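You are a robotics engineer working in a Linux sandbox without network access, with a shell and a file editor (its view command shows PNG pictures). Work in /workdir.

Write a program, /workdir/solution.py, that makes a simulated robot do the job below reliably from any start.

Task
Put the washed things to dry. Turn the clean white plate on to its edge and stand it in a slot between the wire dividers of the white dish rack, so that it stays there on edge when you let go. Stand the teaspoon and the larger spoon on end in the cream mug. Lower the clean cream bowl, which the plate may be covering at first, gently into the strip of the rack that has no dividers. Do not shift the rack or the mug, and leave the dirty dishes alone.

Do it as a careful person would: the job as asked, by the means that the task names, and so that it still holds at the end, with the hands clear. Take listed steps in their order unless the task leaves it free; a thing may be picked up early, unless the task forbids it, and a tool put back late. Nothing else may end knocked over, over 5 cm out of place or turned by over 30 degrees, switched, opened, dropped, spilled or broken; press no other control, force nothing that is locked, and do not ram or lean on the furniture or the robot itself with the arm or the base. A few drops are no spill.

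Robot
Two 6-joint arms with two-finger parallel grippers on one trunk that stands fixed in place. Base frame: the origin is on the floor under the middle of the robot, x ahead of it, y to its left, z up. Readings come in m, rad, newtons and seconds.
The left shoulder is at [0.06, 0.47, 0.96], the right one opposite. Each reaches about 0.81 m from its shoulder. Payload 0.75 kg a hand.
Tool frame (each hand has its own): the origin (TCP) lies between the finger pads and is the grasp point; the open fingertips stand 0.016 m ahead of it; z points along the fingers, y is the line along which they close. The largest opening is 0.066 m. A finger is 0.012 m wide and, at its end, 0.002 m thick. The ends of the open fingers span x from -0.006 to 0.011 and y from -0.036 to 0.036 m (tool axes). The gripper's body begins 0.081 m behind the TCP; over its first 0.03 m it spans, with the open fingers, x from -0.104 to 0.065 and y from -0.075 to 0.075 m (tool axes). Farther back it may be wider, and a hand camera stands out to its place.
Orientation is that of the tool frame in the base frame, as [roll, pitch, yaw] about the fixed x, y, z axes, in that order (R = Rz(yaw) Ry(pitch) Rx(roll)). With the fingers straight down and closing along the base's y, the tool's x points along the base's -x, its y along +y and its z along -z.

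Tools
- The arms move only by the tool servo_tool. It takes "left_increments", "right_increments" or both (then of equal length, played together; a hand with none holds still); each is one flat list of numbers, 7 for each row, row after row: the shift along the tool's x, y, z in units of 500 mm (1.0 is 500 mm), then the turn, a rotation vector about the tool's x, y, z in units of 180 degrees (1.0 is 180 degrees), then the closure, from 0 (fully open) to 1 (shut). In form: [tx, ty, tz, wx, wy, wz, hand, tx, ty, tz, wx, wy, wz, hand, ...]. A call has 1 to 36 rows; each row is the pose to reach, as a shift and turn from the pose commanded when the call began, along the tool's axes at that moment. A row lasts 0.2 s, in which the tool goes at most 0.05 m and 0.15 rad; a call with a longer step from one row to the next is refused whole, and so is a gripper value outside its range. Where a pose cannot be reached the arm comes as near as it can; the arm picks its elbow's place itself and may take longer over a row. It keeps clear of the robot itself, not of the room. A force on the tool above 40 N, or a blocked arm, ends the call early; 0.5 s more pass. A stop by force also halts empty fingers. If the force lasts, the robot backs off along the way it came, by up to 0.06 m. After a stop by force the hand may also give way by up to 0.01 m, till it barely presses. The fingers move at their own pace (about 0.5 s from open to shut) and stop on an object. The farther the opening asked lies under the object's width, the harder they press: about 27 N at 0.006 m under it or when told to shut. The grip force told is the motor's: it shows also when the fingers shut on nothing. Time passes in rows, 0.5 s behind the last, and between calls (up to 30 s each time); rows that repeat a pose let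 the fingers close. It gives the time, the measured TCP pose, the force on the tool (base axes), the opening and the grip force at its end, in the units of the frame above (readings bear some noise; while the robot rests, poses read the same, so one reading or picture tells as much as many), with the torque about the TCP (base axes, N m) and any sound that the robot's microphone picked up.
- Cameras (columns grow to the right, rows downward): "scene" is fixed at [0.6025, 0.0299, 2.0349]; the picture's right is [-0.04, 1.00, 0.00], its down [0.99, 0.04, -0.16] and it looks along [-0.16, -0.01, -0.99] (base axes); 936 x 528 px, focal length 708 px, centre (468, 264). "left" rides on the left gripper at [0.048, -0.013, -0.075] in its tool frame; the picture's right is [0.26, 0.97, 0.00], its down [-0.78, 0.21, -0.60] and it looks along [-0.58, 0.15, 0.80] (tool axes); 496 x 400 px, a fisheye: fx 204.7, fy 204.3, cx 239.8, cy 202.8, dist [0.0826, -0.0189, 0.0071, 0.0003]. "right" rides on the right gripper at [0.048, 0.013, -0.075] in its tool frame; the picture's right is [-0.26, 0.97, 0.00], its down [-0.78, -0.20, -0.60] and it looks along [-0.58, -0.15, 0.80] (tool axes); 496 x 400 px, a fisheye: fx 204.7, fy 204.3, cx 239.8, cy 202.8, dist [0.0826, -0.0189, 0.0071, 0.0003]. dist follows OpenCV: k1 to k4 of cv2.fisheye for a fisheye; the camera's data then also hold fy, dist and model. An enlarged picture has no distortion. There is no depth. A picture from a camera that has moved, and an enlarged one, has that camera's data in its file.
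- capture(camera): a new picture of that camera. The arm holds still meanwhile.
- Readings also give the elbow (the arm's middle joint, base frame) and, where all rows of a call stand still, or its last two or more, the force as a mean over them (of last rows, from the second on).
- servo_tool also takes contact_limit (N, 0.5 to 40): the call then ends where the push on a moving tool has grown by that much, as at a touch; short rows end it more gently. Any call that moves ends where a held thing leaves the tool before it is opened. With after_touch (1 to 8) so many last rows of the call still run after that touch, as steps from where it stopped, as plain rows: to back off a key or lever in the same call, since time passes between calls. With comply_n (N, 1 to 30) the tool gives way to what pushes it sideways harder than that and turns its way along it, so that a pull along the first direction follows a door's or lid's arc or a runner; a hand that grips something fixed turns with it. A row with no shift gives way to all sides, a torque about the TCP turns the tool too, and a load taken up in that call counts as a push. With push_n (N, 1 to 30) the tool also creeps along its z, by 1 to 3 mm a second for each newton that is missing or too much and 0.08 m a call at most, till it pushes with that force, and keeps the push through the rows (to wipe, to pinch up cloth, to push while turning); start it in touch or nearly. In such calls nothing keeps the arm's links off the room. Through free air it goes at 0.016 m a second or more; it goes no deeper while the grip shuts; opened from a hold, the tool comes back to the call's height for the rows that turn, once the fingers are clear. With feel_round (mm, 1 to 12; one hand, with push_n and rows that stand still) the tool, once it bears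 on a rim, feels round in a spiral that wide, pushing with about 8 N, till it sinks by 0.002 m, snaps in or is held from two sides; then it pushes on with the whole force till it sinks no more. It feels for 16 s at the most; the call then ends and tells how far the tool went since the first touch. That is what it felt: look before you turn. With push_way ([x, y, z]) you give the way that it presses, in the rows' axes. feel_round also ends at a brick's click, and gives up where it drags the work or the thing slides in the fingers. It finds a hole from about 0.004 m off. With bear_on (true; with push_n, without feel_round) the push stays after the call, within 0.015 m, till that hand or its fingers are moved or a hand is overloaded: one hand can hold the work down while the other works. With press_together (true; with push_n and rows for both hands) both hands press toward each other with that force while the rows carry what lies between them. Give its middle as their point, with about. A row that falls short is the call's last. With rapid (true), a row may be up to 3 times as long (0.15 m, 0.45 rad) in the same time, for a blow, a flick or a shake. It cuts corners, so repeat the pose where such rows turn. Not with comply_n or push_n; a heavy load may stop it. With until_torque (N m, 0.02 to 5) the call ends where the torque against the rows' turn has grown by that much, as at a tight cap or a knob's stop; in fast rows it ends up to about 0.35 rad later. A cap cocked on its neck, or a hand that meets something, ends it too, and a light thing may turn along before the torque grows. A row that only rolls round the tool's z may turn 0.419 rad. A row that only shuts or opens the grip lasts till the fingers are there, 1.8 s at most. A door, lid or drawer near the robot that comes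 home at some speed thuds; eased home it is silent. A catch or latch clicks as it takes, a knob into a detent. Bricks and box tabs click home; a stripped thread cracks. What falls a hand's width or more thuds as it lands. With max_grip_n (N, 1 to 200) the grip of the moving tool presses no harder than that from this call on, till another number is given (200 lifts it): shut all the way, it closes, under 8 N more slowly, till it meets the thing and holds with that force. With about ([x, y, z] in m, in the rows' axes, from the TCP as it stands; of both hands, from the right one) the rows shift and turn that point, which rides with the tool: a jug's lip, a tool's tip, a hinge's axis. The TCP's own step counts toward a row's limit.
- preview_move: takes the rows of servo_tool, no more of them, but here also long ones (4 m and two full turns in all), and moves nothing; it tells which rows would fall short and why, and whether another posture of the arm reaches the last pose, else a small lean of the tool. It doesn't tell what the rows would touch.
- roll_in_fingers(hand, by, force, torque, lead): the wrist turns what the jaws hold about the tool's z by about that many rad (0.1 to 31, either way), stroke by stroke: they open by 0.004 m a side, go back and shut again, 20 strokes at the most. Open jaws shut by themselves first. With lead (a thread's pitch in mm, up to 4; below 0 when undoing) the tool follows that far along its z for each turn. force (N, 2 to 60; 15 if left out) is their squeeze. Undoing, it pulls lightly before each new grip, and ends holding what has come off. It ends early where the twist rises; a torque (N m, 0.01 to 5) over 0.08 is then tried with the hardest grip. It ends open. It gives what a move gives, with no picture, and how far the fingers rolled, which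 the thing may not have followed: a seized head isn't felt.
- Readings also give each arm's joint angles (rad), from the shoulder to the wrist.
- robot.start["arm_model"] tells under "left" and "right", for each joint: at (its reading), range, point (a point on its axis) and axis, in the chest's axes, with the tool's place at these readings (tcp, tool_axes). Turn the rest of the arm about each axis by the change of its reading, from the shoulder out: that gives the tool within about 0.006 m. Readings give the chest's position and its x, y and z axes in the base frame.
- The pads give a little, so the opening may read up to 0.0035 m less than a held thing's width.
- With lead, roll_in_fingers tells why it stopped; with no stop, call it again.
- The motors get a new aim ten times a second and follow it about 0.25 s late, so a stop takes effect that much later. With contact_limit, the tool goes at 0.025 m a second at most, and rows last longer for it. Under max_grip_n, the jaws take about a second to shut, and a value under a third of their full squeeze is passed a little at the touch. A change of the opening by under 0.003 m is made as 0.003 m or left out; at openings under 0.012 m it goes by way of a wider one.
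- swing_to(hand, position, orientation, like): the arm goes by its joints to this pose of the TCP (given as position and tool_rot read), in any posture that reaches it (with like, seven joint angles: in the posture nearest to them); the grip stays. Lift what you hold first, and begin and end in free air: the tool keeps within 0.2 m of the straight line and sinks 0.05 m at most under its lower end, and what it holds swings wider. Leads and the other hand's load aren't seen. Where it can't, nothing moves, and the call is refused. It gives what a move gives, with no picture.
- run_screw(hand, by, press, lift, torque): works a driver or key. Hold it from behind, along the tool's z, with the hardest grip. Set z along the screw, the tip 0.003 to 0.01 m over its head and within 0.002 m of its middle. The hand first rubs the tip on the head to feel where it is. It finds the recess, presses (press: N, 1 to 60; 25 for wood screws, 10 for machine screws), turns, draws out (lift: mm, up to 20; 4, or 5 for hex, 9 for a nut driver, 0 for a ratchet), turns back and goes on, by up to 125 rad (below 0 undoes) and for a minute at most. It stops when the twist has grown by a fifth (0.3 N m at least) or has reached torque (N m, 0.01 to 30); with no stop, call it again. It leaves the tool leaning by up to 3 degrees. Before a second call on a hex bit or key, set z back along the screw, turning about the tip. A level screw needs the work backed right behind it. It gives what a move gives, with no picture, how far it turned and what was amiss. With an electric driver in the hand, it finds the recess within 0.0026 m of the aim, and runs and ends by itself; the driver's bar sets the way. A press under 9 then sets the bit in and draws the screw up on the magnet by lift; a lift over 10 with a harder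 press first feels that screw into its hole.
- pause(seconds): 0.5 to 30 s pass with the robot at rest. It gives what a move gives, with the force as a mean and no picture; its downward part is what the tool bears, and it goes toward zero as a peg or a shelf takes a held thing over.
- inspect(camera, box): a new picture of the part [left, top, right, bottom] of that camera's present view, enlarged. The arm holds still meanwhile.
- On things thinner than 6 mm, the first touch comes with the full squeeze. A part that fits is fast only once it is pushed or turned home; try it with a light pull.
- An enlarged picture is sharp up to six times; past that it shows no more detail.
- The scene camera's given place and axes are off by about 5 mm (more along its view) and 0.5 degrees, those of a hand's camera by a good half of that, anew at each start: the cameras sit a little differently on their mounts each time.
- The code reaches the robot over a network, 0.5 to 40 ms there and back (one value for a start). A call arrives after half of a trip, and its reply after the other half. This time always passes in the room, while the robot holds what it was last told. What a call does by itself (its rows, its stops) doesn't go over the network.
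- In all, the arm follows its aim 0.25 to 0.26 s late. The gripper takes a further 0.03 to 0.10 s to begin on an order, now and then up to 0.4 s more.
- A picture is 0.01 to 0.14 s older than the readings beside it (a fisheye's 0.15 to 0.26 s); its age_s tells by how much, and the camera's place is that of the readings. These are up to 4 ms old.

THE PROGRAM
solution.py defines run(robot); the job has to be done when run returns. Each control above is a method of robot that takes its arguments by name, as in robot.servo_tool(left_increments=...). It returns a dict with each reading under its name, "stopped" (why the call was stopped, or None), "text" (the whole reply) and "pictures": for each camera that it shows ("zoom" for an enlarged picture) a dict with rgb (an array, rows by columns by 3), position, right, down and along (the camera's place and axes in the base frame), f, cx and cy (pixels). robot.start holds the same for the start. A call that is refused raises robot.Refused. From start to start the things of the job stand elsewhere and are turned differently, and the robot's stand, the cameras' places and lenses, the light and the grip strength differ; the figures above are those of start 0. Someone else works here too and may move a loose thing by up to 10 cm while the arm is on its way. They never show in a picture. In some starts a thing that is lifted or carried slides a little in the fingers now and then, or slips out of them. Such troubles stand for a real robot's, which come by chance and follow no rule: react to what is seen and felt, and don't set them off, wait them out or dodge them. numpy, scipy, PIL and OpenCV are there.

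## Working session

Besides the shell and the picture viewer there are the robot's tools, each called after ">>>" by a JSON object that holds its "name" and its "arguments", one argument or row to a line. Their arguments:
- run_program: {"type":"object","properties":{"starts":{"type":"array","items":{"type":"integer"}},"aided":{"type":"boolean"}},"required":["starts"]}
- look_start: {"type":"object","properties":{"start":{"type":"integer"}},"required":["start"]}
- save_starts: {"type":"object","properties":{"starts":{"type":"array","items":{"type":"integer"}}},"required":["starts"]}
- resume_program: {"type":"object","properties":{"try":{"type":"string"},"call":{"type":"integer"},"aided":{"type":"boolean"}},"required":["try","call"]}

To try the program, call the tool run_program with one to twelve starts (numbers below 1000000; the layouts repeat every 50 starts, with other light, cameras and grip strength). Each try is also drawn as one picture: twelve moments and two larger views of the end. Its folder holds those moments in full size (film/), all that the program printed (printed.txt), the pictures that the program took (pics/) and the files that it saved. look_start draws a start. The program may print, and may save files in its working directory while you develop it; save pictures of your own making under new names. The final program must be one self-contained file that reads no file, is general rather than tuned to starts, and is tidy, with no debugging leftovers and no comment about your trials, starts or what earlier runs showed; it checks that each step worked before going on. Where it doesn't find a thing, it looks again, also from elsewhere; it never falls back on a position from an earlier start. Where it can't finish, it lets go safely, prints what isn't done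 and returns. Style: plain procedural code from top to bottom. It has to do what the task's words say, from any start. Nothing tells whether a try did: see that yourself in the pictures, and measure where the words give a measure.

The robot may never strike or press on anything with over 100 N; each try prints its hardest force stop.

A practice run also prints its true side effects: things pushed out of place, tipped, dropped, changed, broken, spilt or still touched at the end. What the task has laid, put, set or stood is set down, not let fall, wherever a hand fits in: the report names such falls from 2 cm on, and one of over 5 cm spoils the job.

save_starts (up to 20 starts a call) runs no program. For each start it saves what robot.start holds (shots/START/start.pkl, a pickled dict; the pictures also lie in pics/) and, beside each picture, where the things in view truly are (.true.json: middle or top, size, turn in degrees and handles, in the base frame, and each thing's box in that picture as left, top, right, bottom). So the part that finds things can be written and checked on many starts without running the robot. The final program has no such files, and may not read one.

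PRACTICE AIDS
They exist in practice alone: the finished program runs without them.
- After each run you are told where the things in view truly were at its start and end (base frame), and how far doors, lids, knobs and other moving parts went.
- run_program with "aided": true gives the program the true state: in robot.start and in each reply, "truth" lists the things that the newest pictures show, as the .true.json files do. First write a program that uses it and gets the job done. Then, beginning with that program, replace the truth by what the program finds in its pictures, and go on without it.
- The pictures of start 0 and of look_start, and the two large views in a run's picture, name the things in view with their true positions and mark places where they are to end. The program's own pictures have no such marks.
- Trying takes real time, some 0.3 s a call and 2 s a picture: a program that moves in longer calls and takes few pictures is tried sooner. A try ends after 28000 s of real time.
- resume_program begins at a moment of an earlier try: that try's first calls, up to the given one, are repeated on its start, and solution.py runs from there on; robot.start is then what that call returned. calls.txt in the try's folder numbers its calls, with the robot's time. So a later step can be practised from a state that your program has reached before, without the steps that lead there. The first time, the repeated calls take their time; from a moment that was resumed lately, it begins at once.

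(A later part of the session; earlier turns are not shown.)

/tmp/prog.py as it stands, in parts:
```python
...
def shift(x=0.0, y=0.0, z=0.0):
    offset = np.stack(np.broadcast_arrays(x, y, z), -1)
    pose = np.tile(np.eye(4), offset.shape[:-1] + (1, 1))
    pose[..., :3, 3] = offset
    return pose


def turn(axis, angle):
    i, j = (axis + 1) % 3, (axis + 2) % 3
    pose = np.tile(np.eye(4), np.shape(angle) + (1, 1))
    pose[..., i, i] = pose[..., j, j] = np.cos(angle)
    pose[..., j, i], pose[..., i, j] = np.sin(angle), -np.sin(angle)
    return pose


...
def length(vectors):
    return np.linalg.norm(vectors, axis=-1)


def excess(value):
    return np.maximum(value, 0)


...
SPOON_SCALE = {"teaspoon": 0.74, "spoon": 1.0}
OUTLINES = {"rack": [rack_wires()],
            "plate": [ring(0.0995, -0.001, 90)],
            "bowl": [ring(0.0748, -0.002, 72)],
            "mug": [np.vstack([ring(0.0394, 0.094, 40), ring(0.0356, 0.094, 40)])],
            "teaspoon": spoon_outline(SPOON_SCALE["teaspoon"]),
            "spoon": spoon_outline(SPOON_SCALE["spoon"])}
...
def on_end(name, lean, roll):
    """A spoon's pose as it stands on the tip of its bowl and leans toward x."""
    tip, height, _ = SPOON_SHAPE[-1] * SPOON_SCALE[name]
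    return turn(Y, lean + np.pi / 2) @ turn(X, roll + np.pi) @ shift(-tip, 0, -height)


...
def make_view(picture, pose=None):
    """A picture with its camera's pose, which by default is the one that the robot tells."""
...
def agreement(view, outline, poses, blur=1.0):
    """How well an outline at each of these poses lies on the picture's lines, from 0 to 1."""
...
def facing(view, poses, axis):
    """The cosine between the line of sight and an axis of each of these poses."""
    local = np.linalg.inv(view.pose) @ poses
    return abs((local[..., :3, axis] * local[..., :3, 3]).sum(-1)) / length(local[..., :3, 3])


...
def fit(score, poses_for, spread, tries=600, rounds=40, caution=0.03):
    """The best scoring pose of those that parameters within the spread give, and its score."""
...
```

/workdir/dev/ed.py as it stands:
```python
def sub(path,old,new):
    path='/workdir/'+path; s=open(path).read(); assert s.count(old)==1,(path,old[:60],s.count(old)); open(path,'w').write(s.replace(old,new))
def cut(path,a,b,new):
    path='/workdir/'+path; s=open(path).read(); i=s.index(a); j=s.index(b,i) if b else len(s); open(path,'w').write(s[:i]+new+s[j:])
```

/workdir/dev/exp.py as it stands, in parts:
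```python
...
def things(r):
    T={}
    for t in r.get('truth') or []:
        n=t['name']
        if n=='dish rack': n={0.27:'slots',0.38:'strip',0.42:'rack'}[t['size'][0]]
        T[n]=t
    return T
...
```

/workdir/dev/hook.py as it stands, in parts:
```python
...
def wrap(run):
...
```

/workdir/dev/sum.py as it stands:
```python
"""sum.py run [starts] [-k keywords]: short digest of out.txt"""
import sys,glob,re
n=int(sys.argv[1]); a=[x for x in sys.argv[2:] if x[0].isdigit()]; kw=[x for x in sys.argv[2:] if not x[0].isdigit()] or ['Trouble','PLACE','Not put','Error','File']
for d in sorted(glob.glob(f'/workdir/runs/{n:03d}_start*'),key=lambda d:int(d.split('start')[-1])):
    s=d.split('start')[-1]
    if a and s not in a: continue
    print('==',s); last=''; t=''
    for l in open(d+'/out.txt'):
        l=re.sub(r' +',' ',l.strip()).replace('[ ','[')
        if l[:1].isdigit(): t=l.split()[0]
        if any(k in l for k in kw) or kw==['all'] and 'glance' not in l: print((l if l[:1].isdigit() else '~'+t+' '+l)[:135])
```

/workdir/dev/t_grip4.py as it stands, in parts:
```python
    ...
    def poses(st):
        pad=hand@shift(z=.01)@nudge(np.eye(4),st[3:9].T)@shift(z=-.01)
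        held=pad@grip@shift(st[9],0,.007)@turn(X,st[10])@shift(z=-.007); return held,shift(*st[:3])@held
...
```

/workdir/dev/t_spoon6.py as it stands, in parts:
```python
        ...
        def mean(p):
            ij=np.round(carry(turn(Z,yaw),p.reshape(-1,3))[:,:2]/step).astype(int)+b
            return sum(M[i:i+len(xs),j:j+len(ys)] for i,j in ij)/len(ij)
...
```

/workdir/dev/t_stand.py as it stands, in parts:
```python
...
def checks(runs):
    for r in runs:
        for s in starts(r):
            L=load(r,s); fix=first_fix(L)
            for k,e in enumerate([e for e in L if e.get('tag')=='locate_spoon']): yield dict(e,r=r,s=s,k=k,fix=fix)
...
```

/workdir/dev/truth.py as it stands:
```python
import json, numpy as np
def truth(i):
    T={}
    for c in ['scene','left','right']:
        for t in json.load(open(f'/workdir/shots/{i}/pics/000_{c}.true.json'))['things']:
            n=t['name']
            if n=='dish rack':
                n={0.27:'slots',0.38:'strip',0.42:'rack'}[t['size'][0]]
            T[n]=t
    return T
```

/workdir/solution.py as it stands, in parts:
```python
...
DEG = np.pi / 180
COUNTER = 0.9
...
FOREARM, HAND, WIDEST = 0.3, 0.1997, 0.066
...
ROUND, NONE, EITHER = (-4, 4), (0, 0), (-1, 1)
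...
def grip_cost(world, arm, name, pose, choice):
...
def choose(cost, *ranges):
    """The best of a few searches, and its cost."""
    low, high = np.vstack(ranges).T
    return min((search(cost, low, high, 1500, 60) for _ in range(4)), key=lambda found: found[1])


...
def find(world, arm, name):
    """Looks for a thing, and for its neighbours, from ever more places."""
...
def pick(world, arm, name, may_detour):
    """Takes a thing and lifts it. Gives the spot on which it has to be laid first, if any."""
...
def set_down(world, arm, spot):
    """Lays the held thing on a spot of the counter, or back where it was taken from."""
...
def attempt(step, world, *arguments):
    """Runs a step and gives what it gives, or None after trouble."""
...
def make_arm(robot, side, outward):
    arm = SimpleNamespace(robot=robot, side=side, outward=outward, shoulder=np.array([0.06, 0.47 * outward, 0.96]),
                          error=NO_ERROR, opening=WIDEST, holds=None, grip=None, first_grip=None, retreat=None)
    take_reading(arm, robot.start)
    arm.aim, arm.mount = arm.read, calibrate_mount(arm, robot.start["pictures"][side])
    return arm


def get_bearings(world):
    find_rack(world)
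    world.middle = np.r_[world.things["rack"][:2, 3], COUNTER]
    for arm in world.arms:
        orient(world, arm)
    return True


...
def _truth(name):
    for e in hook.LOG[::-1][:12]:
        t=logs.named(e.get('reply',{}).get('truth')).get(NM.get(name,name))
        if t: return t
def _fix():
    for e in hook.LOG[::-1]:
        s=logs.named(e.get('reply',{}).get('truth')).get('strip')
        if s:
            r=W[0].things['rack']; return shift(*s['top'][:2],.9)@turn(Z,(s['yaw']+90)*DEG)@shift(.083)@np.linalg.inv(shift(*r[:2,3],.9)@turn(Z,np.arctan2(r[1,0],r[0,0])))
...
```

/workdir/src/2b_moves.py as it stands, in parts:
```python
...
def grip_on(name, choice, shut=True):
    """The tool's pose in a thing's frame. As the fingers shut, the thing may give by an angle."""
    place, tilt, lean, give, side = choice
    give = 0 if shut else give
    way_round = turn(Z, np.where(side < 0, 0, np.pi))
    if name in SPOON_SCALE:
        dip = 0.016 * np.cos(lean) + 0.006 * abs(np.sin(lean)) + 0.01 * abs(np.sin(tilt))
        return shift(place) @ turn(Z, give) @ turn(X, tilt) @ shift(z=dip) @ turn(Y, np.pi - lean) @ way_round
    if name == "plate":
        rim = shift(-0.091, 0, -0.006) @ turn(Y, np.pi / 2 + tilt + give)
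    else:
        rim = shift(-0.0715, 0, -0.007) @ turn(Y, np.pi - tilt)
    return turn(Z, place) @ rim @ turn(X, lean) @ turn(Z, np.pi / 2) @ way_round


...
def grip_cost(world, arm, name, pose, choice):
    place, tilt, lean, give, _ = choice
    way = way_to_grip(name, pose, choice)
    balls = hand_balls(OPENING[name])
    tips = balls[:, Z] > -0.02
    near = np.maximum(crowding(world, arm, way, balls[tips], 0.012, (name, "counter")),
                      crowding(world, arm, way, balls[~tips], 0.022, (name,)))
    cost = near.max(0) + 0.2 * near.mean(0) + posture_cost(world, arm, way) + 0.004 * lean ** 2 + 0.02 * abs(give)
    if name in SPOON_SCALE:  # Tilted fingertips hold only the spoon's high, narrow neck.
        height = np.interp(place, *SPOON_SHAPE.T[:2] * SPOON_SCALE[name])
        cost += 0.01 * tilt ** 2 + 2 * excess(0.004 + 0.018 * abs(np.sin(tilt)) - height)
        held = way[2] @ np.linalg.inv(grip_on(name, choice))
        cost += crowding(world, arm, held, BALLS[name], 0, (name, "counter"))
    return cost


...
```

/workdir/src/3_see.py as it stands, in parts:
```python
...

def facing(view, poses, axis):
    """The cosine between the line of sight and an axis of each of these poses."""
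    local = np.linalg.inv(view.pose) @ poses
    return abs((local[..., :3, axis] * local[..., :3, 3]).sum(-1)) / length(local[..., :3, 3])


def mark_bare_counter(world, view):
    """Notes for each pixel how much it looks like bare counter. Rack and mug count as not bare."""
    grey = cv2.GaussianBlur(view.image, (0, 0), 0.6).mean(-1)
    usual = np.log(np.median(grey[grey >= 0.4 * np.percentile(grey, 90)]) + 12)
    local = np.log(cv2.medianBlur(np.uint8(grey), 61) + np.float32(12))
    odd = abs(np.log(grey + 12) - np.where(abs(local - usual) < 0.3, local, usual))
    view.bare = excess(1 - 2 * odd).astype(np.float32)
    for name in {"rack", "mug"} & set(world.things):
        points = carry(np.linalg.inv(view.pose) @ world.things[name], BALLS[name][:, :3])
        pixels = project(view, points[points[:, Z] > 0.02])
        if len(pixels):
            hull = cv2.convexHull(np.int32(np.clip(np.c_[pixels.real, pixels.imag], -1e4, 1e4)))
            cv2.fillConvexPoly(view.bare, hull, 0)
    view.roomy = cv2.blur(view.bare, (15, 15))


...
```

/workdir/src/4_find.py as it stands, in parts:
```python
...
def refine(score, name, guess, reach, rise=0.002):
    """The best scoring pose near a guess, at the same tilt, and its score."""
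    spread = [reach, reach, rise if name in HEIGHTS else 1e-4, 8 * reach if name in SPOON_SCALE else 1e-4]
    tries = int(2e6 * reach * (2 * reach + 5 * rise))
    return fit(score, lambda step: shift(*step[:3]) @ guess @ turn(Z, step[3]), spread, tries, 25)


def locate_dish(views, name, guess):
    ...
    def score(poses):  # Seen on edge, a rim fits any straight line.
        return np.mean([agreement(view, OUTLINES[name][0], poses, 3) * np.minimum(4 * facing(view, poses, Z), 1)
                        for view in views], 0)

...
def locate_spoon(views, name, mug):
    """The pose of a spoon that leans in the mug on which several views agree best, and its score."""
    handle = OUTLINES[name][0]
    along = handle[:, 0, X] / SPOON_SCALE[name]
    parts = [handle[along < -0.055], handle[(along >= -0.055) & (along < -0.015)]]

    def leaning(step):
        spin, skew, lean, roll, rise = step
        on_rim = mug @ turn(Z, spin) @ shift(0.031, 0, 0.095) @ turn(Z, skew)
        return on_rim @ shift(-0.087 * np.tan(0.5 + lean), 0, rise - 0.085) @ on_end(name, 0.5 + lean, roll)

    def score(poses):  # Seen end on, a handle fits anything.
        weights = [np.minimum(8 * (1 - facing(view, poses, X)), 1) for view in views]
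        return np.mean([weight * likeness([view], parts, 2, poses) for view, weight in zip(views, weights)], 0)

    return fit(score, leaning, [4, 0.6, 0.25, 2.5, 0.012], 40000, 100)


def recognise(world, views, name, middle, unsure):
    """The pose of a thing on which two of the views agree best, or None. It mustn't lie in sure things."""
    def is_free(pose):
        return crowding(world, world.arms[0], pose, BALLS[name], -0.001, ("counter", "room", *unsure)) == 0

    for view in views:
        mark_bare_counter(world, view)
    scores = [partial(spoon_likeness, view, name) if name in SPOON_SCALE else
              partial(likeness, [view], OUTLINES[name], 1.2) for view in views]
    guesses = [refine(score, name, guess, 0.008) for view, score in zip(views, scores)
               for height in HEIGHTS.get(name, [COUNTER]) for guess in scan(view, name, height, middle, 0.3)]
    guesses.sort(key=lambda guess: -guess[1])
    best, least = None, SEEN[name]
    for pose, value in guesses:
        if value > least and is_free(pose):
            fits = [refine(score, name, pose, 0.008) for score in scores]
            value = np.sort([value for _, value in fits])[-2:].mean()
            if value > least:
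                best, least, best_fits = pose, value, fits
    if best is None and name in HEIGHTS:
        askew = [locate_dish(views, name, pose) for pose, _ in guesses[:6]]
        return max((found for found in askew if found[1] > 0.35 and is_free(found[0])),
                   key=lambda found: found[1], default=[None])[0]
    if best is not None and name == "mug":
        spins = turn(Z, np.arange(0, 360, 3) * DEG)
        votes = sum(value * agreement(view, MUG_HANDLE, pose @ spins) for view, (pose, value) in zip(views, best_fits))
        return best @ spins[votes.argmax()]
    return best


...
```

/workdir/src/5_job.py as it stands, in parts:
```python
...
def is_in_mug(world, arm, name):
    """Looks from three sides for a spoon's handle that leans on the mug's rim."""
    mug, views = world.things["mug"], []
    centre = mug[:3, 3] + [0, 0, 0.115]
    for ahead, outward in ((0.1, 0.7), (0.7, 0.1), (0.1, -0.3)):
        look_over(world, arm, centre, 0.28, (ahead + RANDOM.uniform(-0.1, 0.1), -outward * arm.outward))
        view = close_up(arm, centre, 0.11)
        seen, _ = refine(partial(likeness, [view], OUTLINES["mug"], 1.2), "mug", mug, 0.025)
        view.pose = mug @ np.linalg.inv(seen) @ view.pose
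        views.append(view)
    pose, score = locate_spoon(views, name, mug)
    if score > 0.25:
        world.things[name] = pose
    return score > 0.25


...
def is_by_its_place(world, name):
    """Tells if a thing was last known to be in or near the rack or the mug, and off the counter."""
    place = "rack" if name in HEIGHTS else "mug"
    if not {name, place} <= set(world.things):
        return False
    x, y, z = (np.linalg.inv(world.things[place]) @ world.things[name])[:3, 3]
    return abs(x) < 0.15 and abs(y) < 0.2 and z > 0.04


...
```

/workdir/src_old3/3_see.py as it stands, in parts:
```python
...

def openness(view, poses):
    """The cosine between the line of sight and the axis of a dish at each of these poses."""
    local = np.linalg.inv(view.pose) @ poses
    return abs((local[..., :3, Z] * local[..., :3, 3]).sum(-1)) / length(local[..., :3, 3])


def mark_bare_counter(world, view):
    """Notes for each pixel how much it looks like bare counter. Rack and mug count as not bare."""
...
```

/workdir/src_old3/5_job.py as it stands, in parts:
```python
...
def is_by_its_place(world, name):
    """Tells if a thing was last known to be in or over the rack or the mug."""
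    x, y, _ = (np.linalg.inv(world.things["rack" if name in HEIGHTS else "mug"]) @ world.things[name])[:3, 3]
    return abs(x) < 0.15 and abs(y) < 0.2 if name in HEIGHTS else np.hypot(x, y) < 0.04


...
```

View /workdir/view/a.png

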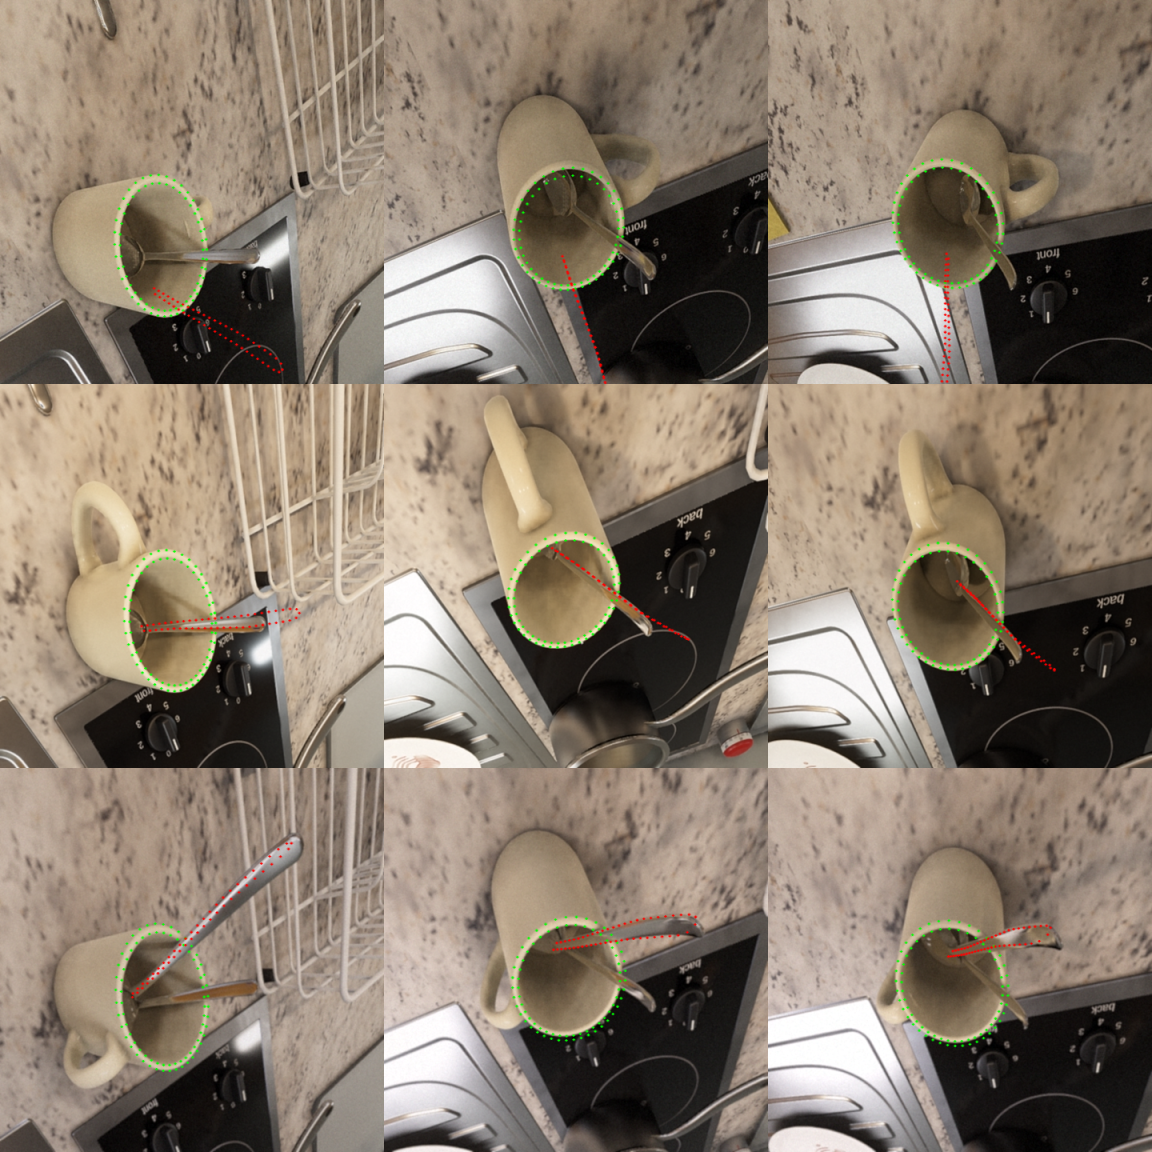

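```bash
cd /workdir && cat > dev/t_stand2.py <<'E'
import sys; sys.path.insert(0,'/workdir/dev')
from t_stand import *
def loc(views,name,mug,blur,mode,avoid=None):
    handle=OUTLINES[name][0]; along=handle[:,0,X]/SPOON_SCALE[name]
    parts=[handle[along<-.06],handle[(along>=-.06)&(along<-.015)]]
    def leaning(step):
        spin,skew,lean,roll,rise=step
        on_rim=mug@turn(Z,spin)@shift(.031,0,.095)@turn(Z,skew)
        return on_rim@shift(-.083*np.tan(.5+lean),0,rise-.081)@on_end(name,.5+lean,roll)
    def score(poses):
        A=np.array([[agreement(v,p,poses,blur) for p in parts] for v in views])
        W=np.array([np.minimum(8*(1-facing(v,poses,X)),1) for v in views])[:,None]
        if mode==0: B=(A.mean(1)+A.min(1))/2; s=(B*W[:,0]).mean(0)
        if mode==1: s=A.min(1).mean(0)/2+A.mean(1).min(0)/2
        if mode==2: s=np.sort(A.reshape(6,-1),0)[:3].mean(0)
        if mode==3: s=np.sort((A*W).reshape(6,-1),0)[:3].mean(0)
        if mode==4: s=np.sort((A*W).reshape(6,-1),0)[:2].mean(0)
        if avoid is not None: s=s-(length(poses.reshape(-1,4,4)[:,:3,3]-avoid)<.025)
        return s
    return fit(score,leaning,[4,.6,.25,2.5,.008],40000,100)
VAR=eval(sys.argv[2])
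def one(c):
    V=[make_view(*v) for v in c['views']]; mug=c['mug']; n=c['thing']; t=c['true']; there=t['centre'][2]>.95
    for v in V:
        seen,_=fit(partial(likeness,[v],OUTLINES['mug'],1.2),lambda st:shift(*st)@mug,[.015]*3,5000,40); v.pose=mug@np.linalg.inv(seen)@v.pose
    o='%d:%3d %s%s'%(c['r'],c['s'],n[:3],' ' if there else '!')
    for var in VAR:
        P,v=loc(V,n,mug,*var); e=length(((c['fix']@P@shift(z=.008))[:3,3]-t['centre'])*1e3); o+=' | %.2f e%3.0f'%(v,e)
        o+=' L%.2f T%.2f'%(loc(V,'spoon',mug,*var)[1],loc(V,n,mug,*var,P[:3,3])[1]) if n=='teaspoon' else ' '*12
    return o
if __name__=='__main__':
    from multiprocessing import Pool
    print('\n'.join(Pool(2).map(one,list(checks(eval(sys.argv[1]))))))
E
OMP_NUM_THREADS=1 python3 dev/t_stand2.py "[25]" "[(2,0),(2,1),(2,3),(2,4),(3,3)]"
```

```text
multiprocessing.pool.RemoteTraceback: 
"""
Traceback (most recent call last):
  File "/workdir/dev/t_stand2.py", line 28, in one
    P,v=loc(V,n,mug,*var); e=length(((c['fix']@P@shift(z=.008))[:3,3]-t['centre'])*1e3); o+=' | %.2f e%3.0f'%(v,e)
        ~~~^^^^^^^^^^^^^^
  File "/workdir/dev/t_stand2.py", line 20, in loc
    return fit(score,leaning,[4,.6,.25,2.5,.008],40000,100)
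  File "/tmp/prog.py", line 725, in fit
    return pose, score(pose)[0]
                 ~~~~~^^^^^^
  File "/workdir/dev/t_stand2.py", line 16, in score
    if mode==3: s=np.sort((A*W).reshape(6,-1),0)[:3].mean(0)
                           ~^~
ValueError: operands could not be broadcast together with shapes (3,2,1) (3,1) 
"""

The above exception was the direct cause of the following exception:

Traceback (most recent call last):
  File "/workdir/dev/t_stand2.py", line 33, in <module>
    print('\n'.join(Pool(2).map(one,list(checks(eval(sys.argv[1]))))))
                    ~~~~~~~~~~~^^^^^^^^^^^^^^^^^^^^^^^^^^^^^^^^^^^^^
ValueError: operands could not be broadcast together with shapes (3,2,1) (3,1) 
```

```bash
cd /workdir && sed -i 's/^        A=np.array(\[\[agreement/        poses=poses.reshape(-1,4,4); A=np.array([[agreement/' dev/t_stand2.py && OMP_NUM_THREADS=1 python3 dev/t_stand2.py "[25]" "[(2,0),(2,1),(2,3),(2,4),(3,3)]" 2>&1 | tail -14
```

```text
25: 15 tea  | 0.50 e  8 L0.29 T0.33 | 0.42 e  7 L0.23 T0.30 | 0.40 e  5 L0.23 T0.24 | 0.38 e 14 L0.18 T0.36 | 0.34 e  3 L0.20 T0.16
25: 15 spo! | 0.28 e228             | 0.25 e207             | 0.23 e229             | 0.19 e213             | 0.19 e214            
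25: 18 tea  | 0.54 e  6 L0.28 T0.44 | 0.55 e 13 L0.28 T0.46 | 0.53 e  4 L0.24 T0.39 | 0.53 e  4 L0.23 T0.30 | 0.46 e  7 L0.21 T0.33
25: 18 spo  | 0.59 e  5             | 0.56 e  4             | 0.51 e  2             | 0.51 e  9             | 0.53 e  5            
25: 23 tea  | 0.41 e  7 L0.21 T0.44 | 0.41 e  8 L0.18 T0.43 | 0.43 e  5 L0.14 T0.19 | 0.40 e 23 L0.14 T0.36 | 0.39 e  8 L0.17 T0.36
25: 23 spo  | 0.39 e  7             | 0.38 e  2             | 0.34 e  8             | 0.34 e 10             | 0.29 e  6            
25: 24 tea  | 0.52 e  3 L0.26 T0.39 | 0.51 e  3 L0.20 T0.38 | 0.49 e  3 L0.16 T0.38 | 0.48 e  3 L0.18 T0.35 | 0.43 e  6 L0.19 T0.26
25: 24 spo  | 0.64 e  8             | 0.57 e  8             | 0.56 e  5             | 0.53 e  4             | 0.55 e  4            
25: 26 tea  | 0.44 e  7 L0.18 T0.37 | 0.40 e  4 L0.19 T0.28 | 0.43 e  6 L0.14 T0.29 | 0.37 e  6 L0.12 T0.31 | 0.34 e  8 L0.12 T0.28
25: 26 spo  | 0.67 e  3             | 0.65 e  3             | 0.65 e  2             | 0.64 e  2             | 0.56 e  3            
25: 27 tea  | 0.45 e 12 L0.37 T0.38 | 0.40 e  5 L0.24 T0.36 | 0.38 e  3 L0.27 T0.34 | 0.40 e  8 L0.21 T0.35 | 0.35 e  3 L0.24 T0.28
25: 27 spo  | 0.62 e  9             | 0.59 e 11             | 0.59 e 13             | 0.57 e  9             | 0.56 e 12            
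```

```bash
cd /workdir && sed -i 's/^        if avoid is not None/        if mode==5: s=np.sort(A.reshape(6,-1),0)[:2].mean(0)\n        if avoid is not None/' dev/t_stand2.py && OMP_NUM_THREADS=1 python3 dev/t_stand2.py "[25]" "[(2,2),(2,5),(1.5,2),(1.5,5)]" 2>&1 | tail -14 | sed 's/ T0...//g; s/            /      /g'
```

```text
25: 15 tea  | 0.40 e  6 L0.22 | 0.36 e  9 L0.21 | 0.45 e  6 L0.22 | 0.42 e  5 L0.20
25: 15 spo! | 0.25 e207       | 0.23 e207       | 0.23 e210       | 0.22 e207      
25: 18 tea  | 0.53 e  4 L0.27 | 0.53 e 12 L0.27 | 0.58 e  6 L0.28 | 0.57 e  6 L0.27
25: 18 spo  | 0.54 e  9       | 0.54 e  8       | 0.54 e  7       | 0.56 e  8      
25: 23 tea  | 0.40 e  8 L0.23 | 0.38 e  8 L0.15 | 0.39 e  5 L0.16 | 0.37 e  7 L0.14
25: 23 spo  | 0.39 e  2       | 0.34 e 11       | 0.40 e  6       | 0.42 e  2      
25: 24 tea  | 0.49 e  3 L0.17 | 0.48 e  3 L0.11 | 0.52 e  3 L0.17 | 0.52 e  3 L0.18
25: 24 spo  | 0.55 e  4       | 0.53 e  4       | 0.58 e  7       | 0.56 e  4      
25: 26 tea  | 0.43 e  6 L0.19 | 0.37 e  4 L0.13 | 0.45 e  9 L0.16 | 0.48 e  7 L0.13
25: 26 spo  | 0.65 e  2       | 0.64 e  2       | 0.68 e  3       | 0.68 e  3      
25: 27 tea  | 0.39 e 12 L0.27 | 0.38 e  3 L0.24 | 0.41 e  6 L0.26 | 0.40 e  2 L0.23
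25: 27 spo  | 0.59 e 13       | 0.58 e 10       | 0.54 e  9       | 0.48 e 10      
```

```bash
cd /workdir && python3 - <<'E'
import sys; sys.path.insert(0,'/workdir/dev')
from ed import *
cut('src/3_see.py','def facing(','def mark_bare','''def openness(view, poses):
    """The cosine between the line of sight and the axis of a dish at each of these poses."""
    local = np.linalg.inv(view.pose) @ poses
    return abs((local[..., :3, Z] * local[..., :3, 3]).sum(-1)) / length(local[..., :3, 3])


''')
sub('src/4_find.py','facing(view, poses, Z)','openness(view, poses)')
cut('src/4_find.py','    parts = [handle[along < -0.055]','def recognise(','''    parts = [handle[along < -0.06], handle[(along >= -0.06) & (along < -0.015)]]

    def leaning(step):
        spin, skew, lean, roll, rise = step
        on_rim = mug @ turn(Z, spin) @ shift(0.031, 0, 0.095) @ turn(Z, skew)
        return on_rim @ shift(-0.083 * np.tan(0.5 + lean), 0, rise - 0.081) @ on_end(name, 0.5 + lean, roll)

    def score(poses):  # Lines in the background fit some parts in some views, so the worse half counts.
        scores = [agreement(view, part, poses, 1.5) for view in views for part in parts]
        return np.sort(scores, 0)[:len(views)].mean(0)

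    return fit(score, leaning, [4, 0.6, 0.25, 2.5, 0.008], 40000, 100)


''')
sub('src/5_job.py','''        seen, _ = refine(partial(likeness, [view], OUTLINES["mug"], 1.2), "mug", mug, 0.025)
''','''        seen, _ = fit(partial(likeness, [view], OUTLINES["mug"], 1.2), lambda step: shift(*step) @ mug, [0.025] * 3, 12000)
''')
sub('src/5_job.py','''    if score > 0.25:
        world.things[name] = pose
    return score > 0.25''','''    if score > 0.32:
        world.things[name] = pose
    return score > 0.32''')
sub('src/5_job.py','''    """Tells if a thing was last known to be in or near the rack or the mug, and off the counter."""''','''    """Tells if a thing was last known to be in or over the rack or the mug."""''')
sub('src/5_job.py','''    x, y, z = (np.linalg.inv(world.things[place]) @ world.things[name])[:3, 3]
    return abs(x) < 0.15 and abs(y) < 0.2 and z > 0.04''','''    x, y, _ = (np.linalg.inv(world.things[place]) @ world.things[name])[:3, 3]
    return abs(x) < 0.15 and abs(y) < 0.2 if place == "rack" else np.hypot(x, y) < 0.06''')
E
python3 dev/sum.py 25 15 all | sed -n '/recognise mug/,/grip teas/p' | grep -v "recognise [ms]" | cut -c1-110; python3 dev/t_picks.py "[25]"; cat dev/track.py
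```

```text
156 recognise teaspoon 3 best 0.51 other 0.45 [0.351 -0.255 0.9 ] tilt 0 err [0 0 0]
156 choose 0.017 [-0.02 0.42 0.33 0. -0.09 0.18 1.48 -0.59 0.01 0. ]
156 choose 0.020 [0.01 0.45 0.25 0. -0.98 0.04 -0.18 -0.82]
160 sight teaspoon 0.31 True [-1. 1. 0.] 0deg err [-1 1 0]
164 sight teaspoon 0.37 True [0. -1. -0.] 1deg err [-1 1 0]
187 short pick [-4. -0. -2.] w 0.0211
~187 Trouble: the fingers did not get a good hold of the teaspoon
209 recognise teaspoon 3 best 0.54 other 0.47 [0.351 -0.264 0.9 ] tilt 0 err [0 1 0]
209 choose 0.017 [-0.03 0.42 -0.09 0. -0.15 0.31 0.81 -0.41 0.01 0. ]
209 choose 0.008 [0.01 0.39 -0.13 0. -0.49 0.04 -0.21 -0.23]
212 sight teaspoon 0.38 True [1. 1. 0.] 2deg err [1 2 0]
216 sight teaspoon 0.13 False [0. 0. 0.] 0deg err [-62 -10 0]
~216 Trouble: the teaspoon has been moved
237 recognise teaspoon 3 best 0.52 other 0.47 [0.414 -0.25 0.9 ] tilt 0 err [-1 2 0]
237 choose 0.024 [-0.03 0.51 -0.1 0. -0.35 0.32 0.87 -0.49 0.01 0. ]
237 choose 0.023 [0.01 0.4 -0.05 -0. -0.88 -0.02 -0.23 -0.24]
240 sight teaspoon 0.32 True [1. -2. 0.] 0deg err [0 0 0]
244 sight teaspoon 0.31 True [-1. -0. 0.] 1deg err [-1 0 0]
261 short pick [-0. 1. -2.] w 0.0221
~261 Trouble: the fingers did not get a good hold of the teaspoon
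283 recognise teaspoon 3 best 0.51 other 0.47 [0.413 -0.263 0.9 ] tilt 0 err [1 1 0]
283 choose 0.024 [-0.02 0.52 0.15 0. -0.16 0.23 1.54 -0.65 0.01 0. ]
283 choose 0.013 [0.01 0.4 -0.04 -0. 0.82 -0.08 -0.2 -1.38]
288 sight teaspoon 0.35 True [-1. 0. -0.] 2deg err [0 1 0]
292 sight teaspoon 0.31 True [-4. -6. 0.] 1deg err [-4 -5 0]
310 short pick [0. 0. -1.] w 0.0215
359 choose 0.002 [-0.03 -0.01 0.11 -0. -0.06 0.19 -0.46 0. 0. 0. ]
364 sight teaspoon 0.40 True [-0. -3. 0.] 1deg err [-4 2 0]
368 sight teaspoon 0.39 True [2. 6. -0.] 0deg err [-1 7 0]
388 short pick [-0. 0. 0.] w 0.0215
401 sight mug 0.66 True [-5. -1. 0.] 0deg err [-2 -1 1]
401 choose 0.001 [0.2 1.11 0.02 0. 0. ]
420 grip teaspoon 0.41 [-6. -1. 2.] [-5. 2. 1.] hand [1. -1. 1.] err [2 2 -2]
10 plain good picks of 16
tilt  0 25: 27 spo at -36 w 9.5>1.8 roll 19 
tilt  3 25: 15 spo at -39 w 9.9>0.0 roll 0 LOST@10
tilt  5 25: 26 spo at   0 w 0.0>0.0 roll 0 
tilt 23 25: 15 tea at  12 w 4.0>4.0 roll 38 
tilt 25 25: 15 tea at   0 w 1.7>1.7 roll 64 
tilt 27 25: 15 tea at   0 w 2.0>2.0 roll 62 
"""track.py run start name side i j: width, true pose of a thing where it changes"""
import sys; sys.path.insert(0,'/workdir/dev')
from t_hand import *
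r,s,name,side,i,j=sys.argv[1:7]; L=load(int(r),int(s)); last=None; step=float(sys.argv[7]) if len(sys.argv)>7 else .03
for k in range(int(i),int(j)):
    e=L[k]
    if e['name']!='servo_tool': continue
    R=e['reply']; t=named(R.get('truth')).get(name.replace('_',' '))
    if not t: continue
    w=R[side+'_gripper_width']; c=np.array(t['centre']); key=(w,c,t.get('tilt',0))
    T=np.eye(4); T[:3,3]=R[side+'_position']; T[:3,:3]=Rotation.from_euler('xyz',R[side+'_tool_rot']).as_matrix()
    if last is None or abs(w-last[0])>.0008 or length(c-last[1])>step or abs(key[2]-last[2])>8 or R['stopped']:
        print(k,'w%4.1f'%(w*1e3),'tcp',(T[:3,3]*1e3).round().astype(int),'true',(c*1e3).round().astype(int),'yaw',t['yaw'],'tilt',t.get('tilt'),'inhand',(carry(np.linalg.inv(T),c[None])[0]*1e3).round().astype(int),'STOP' if R['stopped'] else ''); last=key
```

```bash
cd /workdir && cat dev/build.py dev/hook.py; cat > dev/x_tilt.py <<'E'


# ---- experiment: tilted grips
def _exp(robot):
    global plan_grip, grip_on
    left, right = make_arm(robot, "left", 1), make_arm(robot, "right", -1)
    world = SimpleNamespace(robot=robot, arms=[left, right], things={}, known=set(), placed=[], survey=[], middle=np.array([0.42, 0, COUNTER]), left_limit=0.58)
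    get_bearings(world); arm=right; find(world,arm,'teaspoon'); home=world.things['teaspoon']; base=grip_on; V={}
    def grip_on(name,choice,shut=True):
        tilt=choice[1]; return shift(0,-np.sign(tilt)*V['d']/np.cos(tilt),0)@base(name,choice,shut)
    def plan_grip(world,arm,name,may):
        pose=world.things[name]
        c,v=choose(lambda c:grip_cost(world,arm,name,pose,c)+.3*(abs(abs(c[1])-V['t']*DEG)),[(V['p'],V['p']),(-.6,.6),(-.1,.25),(0,0),EITHER]); V['c']=c
        return c,None
    servo=robot.servo_tool
    k=0
    for rep in range(3):
      for d,slow in((-.004,0),(0,0),(.003,0),(-.004,1),(0,1),(.003,1)):
        V.update(d=d,t=26,p=.012); k+=1
        robot.servo_tool(right_increments=[0,0,0,0,0,0,1-arm.opening/WIDEST],max_grip_n=7 if slow else 200)
        t0=_truth('teaspoon'); ws=[]; sg=globals()['set_grip']
        def spy(a,o):
            sg(a,o)
            if o==0:
                if slow: sg(a,0); sg(a,0); robot.servo_tool(right_increments=[0,0,0,0,0,0,1],max_grip_n=200); sg(a,0)
                ws.append((a.width,_truth('teaspoon')))
        globals()['set_grip']=spy; ok=False
        try:
            try: pick(world,arm,'teaspoon',False); ok=True
            finally: globals()['set_grip']=sg
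            w=arm.width; set_down(world,arm,shift(*home[:3,3])@shift(*-world.things['teaspoon'][:3,3])@world.things['teaspoon']); world.things['teaspoon'][2,3]=COUNTER
        except Trouble as e: print('T',str(e)[:50]); attempt(back_off,world,arm,'teaspoon')
        t=_truth('teaspoon') or {}
        print('TRIAL',k,'d',d,'slow',slow,'tilt %.0f'%(V['c'][1]/DEG),'w',ws and ws[0][0],'roll',ws and ws[0][1] and ws[0][1].get('tilt'),'OK' if ok else 'BAD','end',t.get('tilt'))
        P=world.things['teaspoon']; P=shift(*P[:2,3],COUNTER)@turn(Z,np.arctan2(P[1,0],P[0,0]))
        if t: c=np.linalg.inv(_fix() if _fix() is not None else np.eye(4))@np.r_[t['centre'],1]; a=np.array(t['centre'])-t['handles'][0]; P=shift(*c[:2],COUNTER)@turn(Z,np.arctan2(a[1],a[0]))
        world.things['teaspoon']=P
run=hook.wrap(_exp)
E
python3 dev/build.py diag x_tilt; tail -3 solution.py
```

```text
import sys,importlib.util
ORDER=['1_base','0_shapes','2_plan','2b_moves','3_see','4_find','5_job']
import os
def source(): return ''.join(open(f'/workdir/src/{n}.py').read() for n in ORDER if os.path.exists(f'/workdir/src/{n}.py'))
def module():
    open('/tmp/prog.py','w').write(source()); sp=importlib.util.spec_from_file_location('prog','/tmp/prog.py'); m=importlib.util.module_from_spec(sp); sp.loader.exec_module(m); return m
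if __name__=='__main__':
    open('/workdir/solution.py','w').write(source()+''.join(open(f'/workdir/dev/{n}.py').read() for n in sys.argv[1:]))
"""Dev only: records every call of a run."""
import pickle, sys, time, traceback
LOG=[]
class Recorder:
    def __init__(s,robot):
        s._r=robot; s.Refused=robot.Refused; s.start=robot.start
        LOG.append(dict(name='start',kw={},reply=robot.start))
    def __getattr__(s,name):
        f=getattr(s._r,name)
        def call(**kw):
            r=f(**kw); LOG.append(dict(name=name,kw=kw,reply=r)); return r
        return call
def note(tag,**kw): LOG.append(dict(name='note',tag=tag,**kw))
def wrap(run):
    def wrapped(robot):
        old=sys.stdout; sys.stdout=open('out.txt','w',buffering=1); t=time.process_time()
        try: run(Recorder(robot))
        except Exception: traceback.print_exc(file=sys.stdout); print('CRASH',file=old)
        finally:
            print('cpu %.0f calls %d'%(time.process_time()-t,len(LOG)))
            sys.stdout=old; pickle.dump(LOG,open('log.pkl','wb'))
    return wrapped
        if t: c=np.linalg.inv(_fix() if _fix() is not None else np.eye(4))@np.r_[t['centre'],1]; a=np.array(t['centre'])-t['handles'][0]; P=shift(*c[:2],COUNTER)@turn(Z,np.arctan2(a[1],a[0]))
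        world.things['teaspoon']=P
run=hook.wrap(_exp)
```

>>> {"name": "run_program", "arguments": {
  "starts": [23],
  "aided": true
}}

```text
start 23: the program ran to its end; ended at 1127 s after 1281 calls; force stops 0; side effects: none; picture: runs/027_start23/film.png
truly, at the start (base frame, m): side plate middle [0.51, 0.43, 0.972], turned -90.0 degrees; dish rack top [0.483, 0.108, 0.924], turned -89.0 degrees; teaspoon middle [0.382, -0.388, 0.907], turned -37.0 degrees; drying mug top [0.524, -0.318, 0.907], turned -73.0 degrees; spoon middle [0.359, -0.295, 0.909], turned -180.0 degrees; cereal bowl middle [0.51, 0.43, 0.934], turned -90.0 degrees; dish rack top [0.353, 0.066, 0.924], turned -89.0 degrees; dish rack middle [0.436, 0.067, 0.963], turned -89.0 degrees; mug middle [0.529, -0.335, 0.947], turned -73.0 degrees; dish cloth middle [0.44, -0.697, 0.904], its own corners [[0.303, -0.58, 0.903], [0.317, -0.831, 0.904], [0.576, -0.817, 0.905], [0.559, -0.561, 0.903]], 100% lying open; dishwasher program dial middle [0.313, -0.363, 0.782], turned to 0.0 degrees (shut 0.0, open 240.0)
truly, at the end (base frame, m): side plate middle [0.51, 0.43, 0.972], turned -90.0 degrees; dish rack top [0.483, 0.108, 0.924], turned -89.0 degrees; teaspoon middle [0.381, -0.386, 0.907], turned -126.0 degrees; drying mug top [0.524, -0.318, 0.907], turned -73.0 degrees; spoon middle [0.359, -0.295, 0.909], turned -180.0 degrees; cereal bowl middle [0.51, 0.43, 0.934], turned -90.0 degrees; dish rack top [0.353, 0.066, 0.924], turned -89.0 degrees; mug middle [0.529, -0.335, 0.947], turned -73.0 degrees; dishwasher program dial middle [0.313, -0.363, 0.782], turned to 0.0 degrees (shut 0.0, open 240.0); spray bottle trigger middle [0.414, 0.711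, 1.125], turned to -0.0 degrees (shut 0.0, open 20.0); spray bottle middle [0.45, 0.705, 1.035], turned -10.0 degrees; dish cloth middle [0.44, -0.697, 0.904], its own corners [[0.303, -0.58, 0.903], [0.317, -0.831, 0.904], [0.576, -0.817, 0.905], [0.559, -0.561, 0.903]], 100% lying open; front ring knob middle [0.663, -0.309, 0.913], turned to 0.0 degrees (shut 0.0, open 270.0); back ring knob middle [0.663, -0.189, 0.913], turned to 0.0 degrees (shut 0.0, open 270.0)
truly, parts that move: dishwasher program dial turns from 0 (shut) to 240 (open) degrees: 0 at the start, 0 to 0 on the way, 0 at the end; spray bottle trigger turns from 0 (shut) to 20 (open) degrees: -0 at the start, -0 to -0 on the way, -0 at the end; kitchen scale tare button slides from 0 (shut) to 2 (open) mm: -0 at the start, -0 to -0 on the way, -0 at the end; back ring knob turns from 0 (shut) to 270 (open) degrees: 0 at the start, 0 to 0 on the way, 0 at the end; front ring knob turns from 0 (shut) to 270 (open) degrees: 0 at the start, 0 to 0 on the way, 0 at the end; dishwasher door turns from 0 (shut) to 88 (open) degrees: -0 at the start, -0 to -0 on the way, -0 at the end
```

```bash
cd /workdir && grep -h "TRIAL\|^T \|Error\|File" runs/026_start23/out.txt | cut -c1-110
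```

```text
grep: runs/026_start23/out.txt: No such file or directory
```

```bash
cd /workdir && ls runs | tail -9 | tr '\n' ' '; grep -h "TRIAL\|^T \|Error\|File" runs/027_start23/out.txt | cut -c1-110
```

```text
024_start66 024_start67 025_start15 025_start18 025_start23 025_start24 025_start26 025_start27 027_start23 TRIAL 1 d -0.004 slow 0 tilt 26 w 0.0042 roll 9 OK end 13
TRIAL 2 d 0 slow 0 tilt 26 w 0.0042 roll 9 OK end 13
TRIAL 3 d 0.003 slow 0 tilt 26 w 0.0044 roll 23 OK end 18
TRIAL 4 d -0.004 slow 1 tilt 26 w 0.0042 roll 9 OK end 13
TRIAL 5 d 0 slow 1 tilt 26 w 0.0048 roll 18 OK end 18
TRIAL 6 d 0.003 slow 1 tilt 26 w 0.0051 roll 21 OK end 18
TRIAL 7 d -0.004 slow 0 tilt 26 w 0.0042 roll 7 OK end 13
TRIAL 8 d 0 slow 0 tilt 26 w 0.0044 roll 18 OK end 18
TRIAL 9 d 0.003 slow 0 tilt 26 w 0.0042 roll 41 OK end 5
TRIAL 10 d -0.004 slow 1 tilt 26 w 0.0042 roll 8 OK end 13
T the fingers did not get a good hold of the teaspoo
TRIAL 11 d 0 slow 1 tilt 26 w 0.0022 roll 62 BAD end 0
TRIAL 12 d 0.003 slow 1 tilt 26 w 0.004 roll 18 OK end 18
TRIAL 13 d -0.004 slow 0 tilt 26 w 0.0044 roll 14 OK end 0
TRIAL 14 d 0 slow 0 tilt 26 w 0.0044 roll 23 OK end 18
TRIAL 15 d 0.003 slow 0 tilt 26 w 0.0042 roll 12 OK end 18
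T the fingers did not get a good hold of the teaspoo
TRIAL 16 d -0.004 slow 1 tilt 26 w 0.0015 roll 60 BAD end 0
TRIAL 17 d 0 slow 1 tilt 26 w 0.0042 roll 13 OK end 18
TRIAL 18 d 0.003 slow 1 tilt 26 w 0.0042 roll 23 OK end 18
```

```bash
cd /workdir; python3 - <<'E'
import sys; sys.path.insert(0,'/workdir/dev')
from ed import *
sub('src/2b_moves.py','2 * excess(0.004 + 0.018 * abs(np.sin(tilt)) - height)','4 * excess(0.004 + 0.016 * abs(np.sin(tilt)) - height)')
sub('src/2b_moves.py','''        return shift(place) @ turn(Z, give) @ turn(X, tilt) @ shift(z=dip) @ turn(Y, np.pi - lean) @ way_round''','''        aside = -0.005 * np.sin(tilt)  # The upper finger must touch first; the lower one would flip the spoon.
        return shift(place, aside) @ turn(Z, give) @ turn(X, tilt) @ shift(z=dip) @ turn(Y, np.pi - lean) @ way_round''')
E
python3 dev/track.py 25 15 spoon right 495 516 0.002; echo; python3 dev/track.py 24 19 spoon right 280 330 0.002 | tail -12; echo; python3 dev/track.py 25 27 spoon right 315 345 0.002 | tail -14
```

```text
495 w26.7 tcp [ 351 -341  941] true [ 309 -345  909] yaw -180.0 tilt 0 inhand [41 -6 34] 
511 w25.7 tcp [ 353 -343  917] true [ 309 -345  909] yaw -180.0 tilt 0 inhand [44 -4 10] 
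513 w27.1 tcp [ 353 -344  917] true [ 309 -345  909] yaw -180.0 tilt 0 inhand [44 -3 10] 
514 w 9.9 tcp [ 353 -344  917] true [ 309 -345  909] yaw -180.0 tilt 0 inhand [44 -2 11] 
515 w 9.9 tcp [ 351 -345  918] true [ 306 -346  911] yaw -180.0 tilt 1 inhand [44 -2 10] 

280 w26.6 tcp [ 341 -341  941] true [ 309 -345  909] yaw -180.0 tilt 0 inhand [-27   3  36] 
301 w 8.7 tcp [ 337 -343  917] true [ 309 -345  909] yaw 180.0 tilt 0 inhand [-26   2  12] 
302 w 8.7 tcp [ 336 -343  920] true [ 308 -346  912] yaw 180.0 tilt 1 inhand [-26   3  13] 
303 w 8.7 tcp [ 338 -343  924] true [ 309 -346  916] yaw 180.0 tilt 1 inhand [-27   2  13] 
304 w 8.7 tcp [ 337 -342  930] true [ 309 -345  922] yaw 180.0 tilt 0 inhand [-26   2  12] 
305 w 8.7 tcp [ 336 -343  937] true [ 308 -345  928] yaw 180.0 tilt 0 inhand [-26   2  13] 
306 w10.3 tcp [ 336 -342  943] true [ 310 -345  915] yaw 179.0 tilt 7 inhand [-22   2  31] 
307 w 0.0 tcp [ 336 -342  944] true [ 311 -345  909] yaw 179.0 tilt 4 inhand [-20   3  39] STOP
308 w27.0 tcp [ 336 -342  944] true [ 311 -345  909] yaw 179.0 tilt 4 inhand [-20   3  39] 

323 w26.6 tcp [ 359 -338  919] true [ 309 -346  909] yaw -180.0 tilt 13 inhand [50  2 14] 
329 w 9.5 tcp [ 360 -338  916] true [ 308 -339  909] yaw -179.0 tilt 19 inhand [51  8 10] 
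330 w 1.8 tcp [ 357 -339  917] true [ 306 -338  920] yaw 175.0 tilt 86 inhand [50 10  2] 
331 w 1.8 tcp [ 360 -338  921] true [ 309 -337  922] yaw 175.0 tilt 86 inhand [50 10  3] 
332 w 1.8 tcp [ 360 -337  926] true [ 309 -336  927] yaw 174.0 tilt 86 inhand [50 10  3] 
333 w 1.8 tcp [ 361 -338  934] true [ 309 -337  934] yaw 175.0 tilt 86 inhand [51 10  3] 
334 w 1.8 tcp [ 361 -338  941] true [ 309 -337  942] yaw 175.0 tilt 86 inhand [51 10  3] 
335 w 1.8 tcp [ 360 -338  949] true [ 309 -337  950] yaw 175.0 tilt 86 inhand [50 10  2] 
336 w 1.8 tcp [ 360 -338  954] true [ 308 -336  955] yaw 175.0 tilt 86 inhand [51 10  2] 
337 w 1.8 tcp [ 360 -337  958] true [ 308 -336  959] yaw 174.0 tilt 86 inhand [51 10  2] 
338 w 1.8 tcp [ 361 -335 1006] true [ 309 -333 1006] yaw 174.0 tilt 86 inhand [51  9  3] 
339 w 1.8 tcp [ 462 -416 1165] true [ 421 -414 1136] yaw 170.0 tilt 90 inhand [50  8  7] 
342 w 1.8 tcp [ 538 -436 1146] true [ 514 -436 1098] yaw 153.0 tilt 96 inhand [53  2 10] 
343 w 1.8 tcp [ 550 -427 1139] true [ 531 -430 1088] yaw 148.0 tilt 99 inhand [53 -1  9] 
```

```bash
cd /workdir && grep -H "Trouble" runs/02[0-5]_start*/out.txt | sed 's/.*Trouble: //' | cut -c1-75 | sed 's/row [0-9]*/row N/' | sort | uniq -c | sort -rn; grep -l "plate has been\|plate is not where\|left arm stopped" runs/02*/out.txt; python3 - <<'E'
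import sys; sys.path.insert(0,'/workdir/dev')
from truth import truth
print([ (s,truth(s)['side plate']['centre'][2]) for s in range(40) if 'side plate' in truth(s) and abs(truth(s)['side plate']['centre'][2]-.972)>.002], [s for s in range(40) if 'side plate' not in truth(s)])
print(sorted({tuple(round(a-b,2) for a,b in zip(truth(s)['side plate']['centre'][:2],truth(s)['spoon']['centre'][:2])) for s in range(40) if 'spoon' in truth(s)}))
E
```

```text
     26 the left arm fell short
     14 there is no room to put the teaspoon in
     13 the rack was not seen in its place
      8 there is no room to put the spoon in
      8 the plate is not where it was
      8 the plate is not to be seen
      6 the plate did not go right down
      4 the spoon has been moved
      4 the right arm stopped in row N (right hand): the held thing left the tool; 
      4 the fingers did not get the teaspoon
      3 the teaspoon has been moved
      3 the teaspoon did not go right down
      3 the left arm found no clear route
      3 the bowl has been moved
      2 the left arm stopped in row N (left hand): the force on the tool passed its
      2 the fingers did not get a good hold of the teaspoon
      1 there is no room to take the bowl
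      1 the teaspoon is not where it was
      1 the right arm stopped in row N (right hand): the force on the tool passed i
      1 the mug is not to be seen
      1 the fingers did not get a good hold of the spoon
      1 the bowl did not go right down
runs/020_start2/out.txt
runs/022_start111/out.txt
runs/022_start5/out.txt
runs/023_start111/out.txt
runs/023_start6/out.txt
[] []
[(0.15, 0.72), (0.15, 0.73)]
```

```bash
cd /workdir
python3 dev/build.py diag
```

```text
(no output)
```

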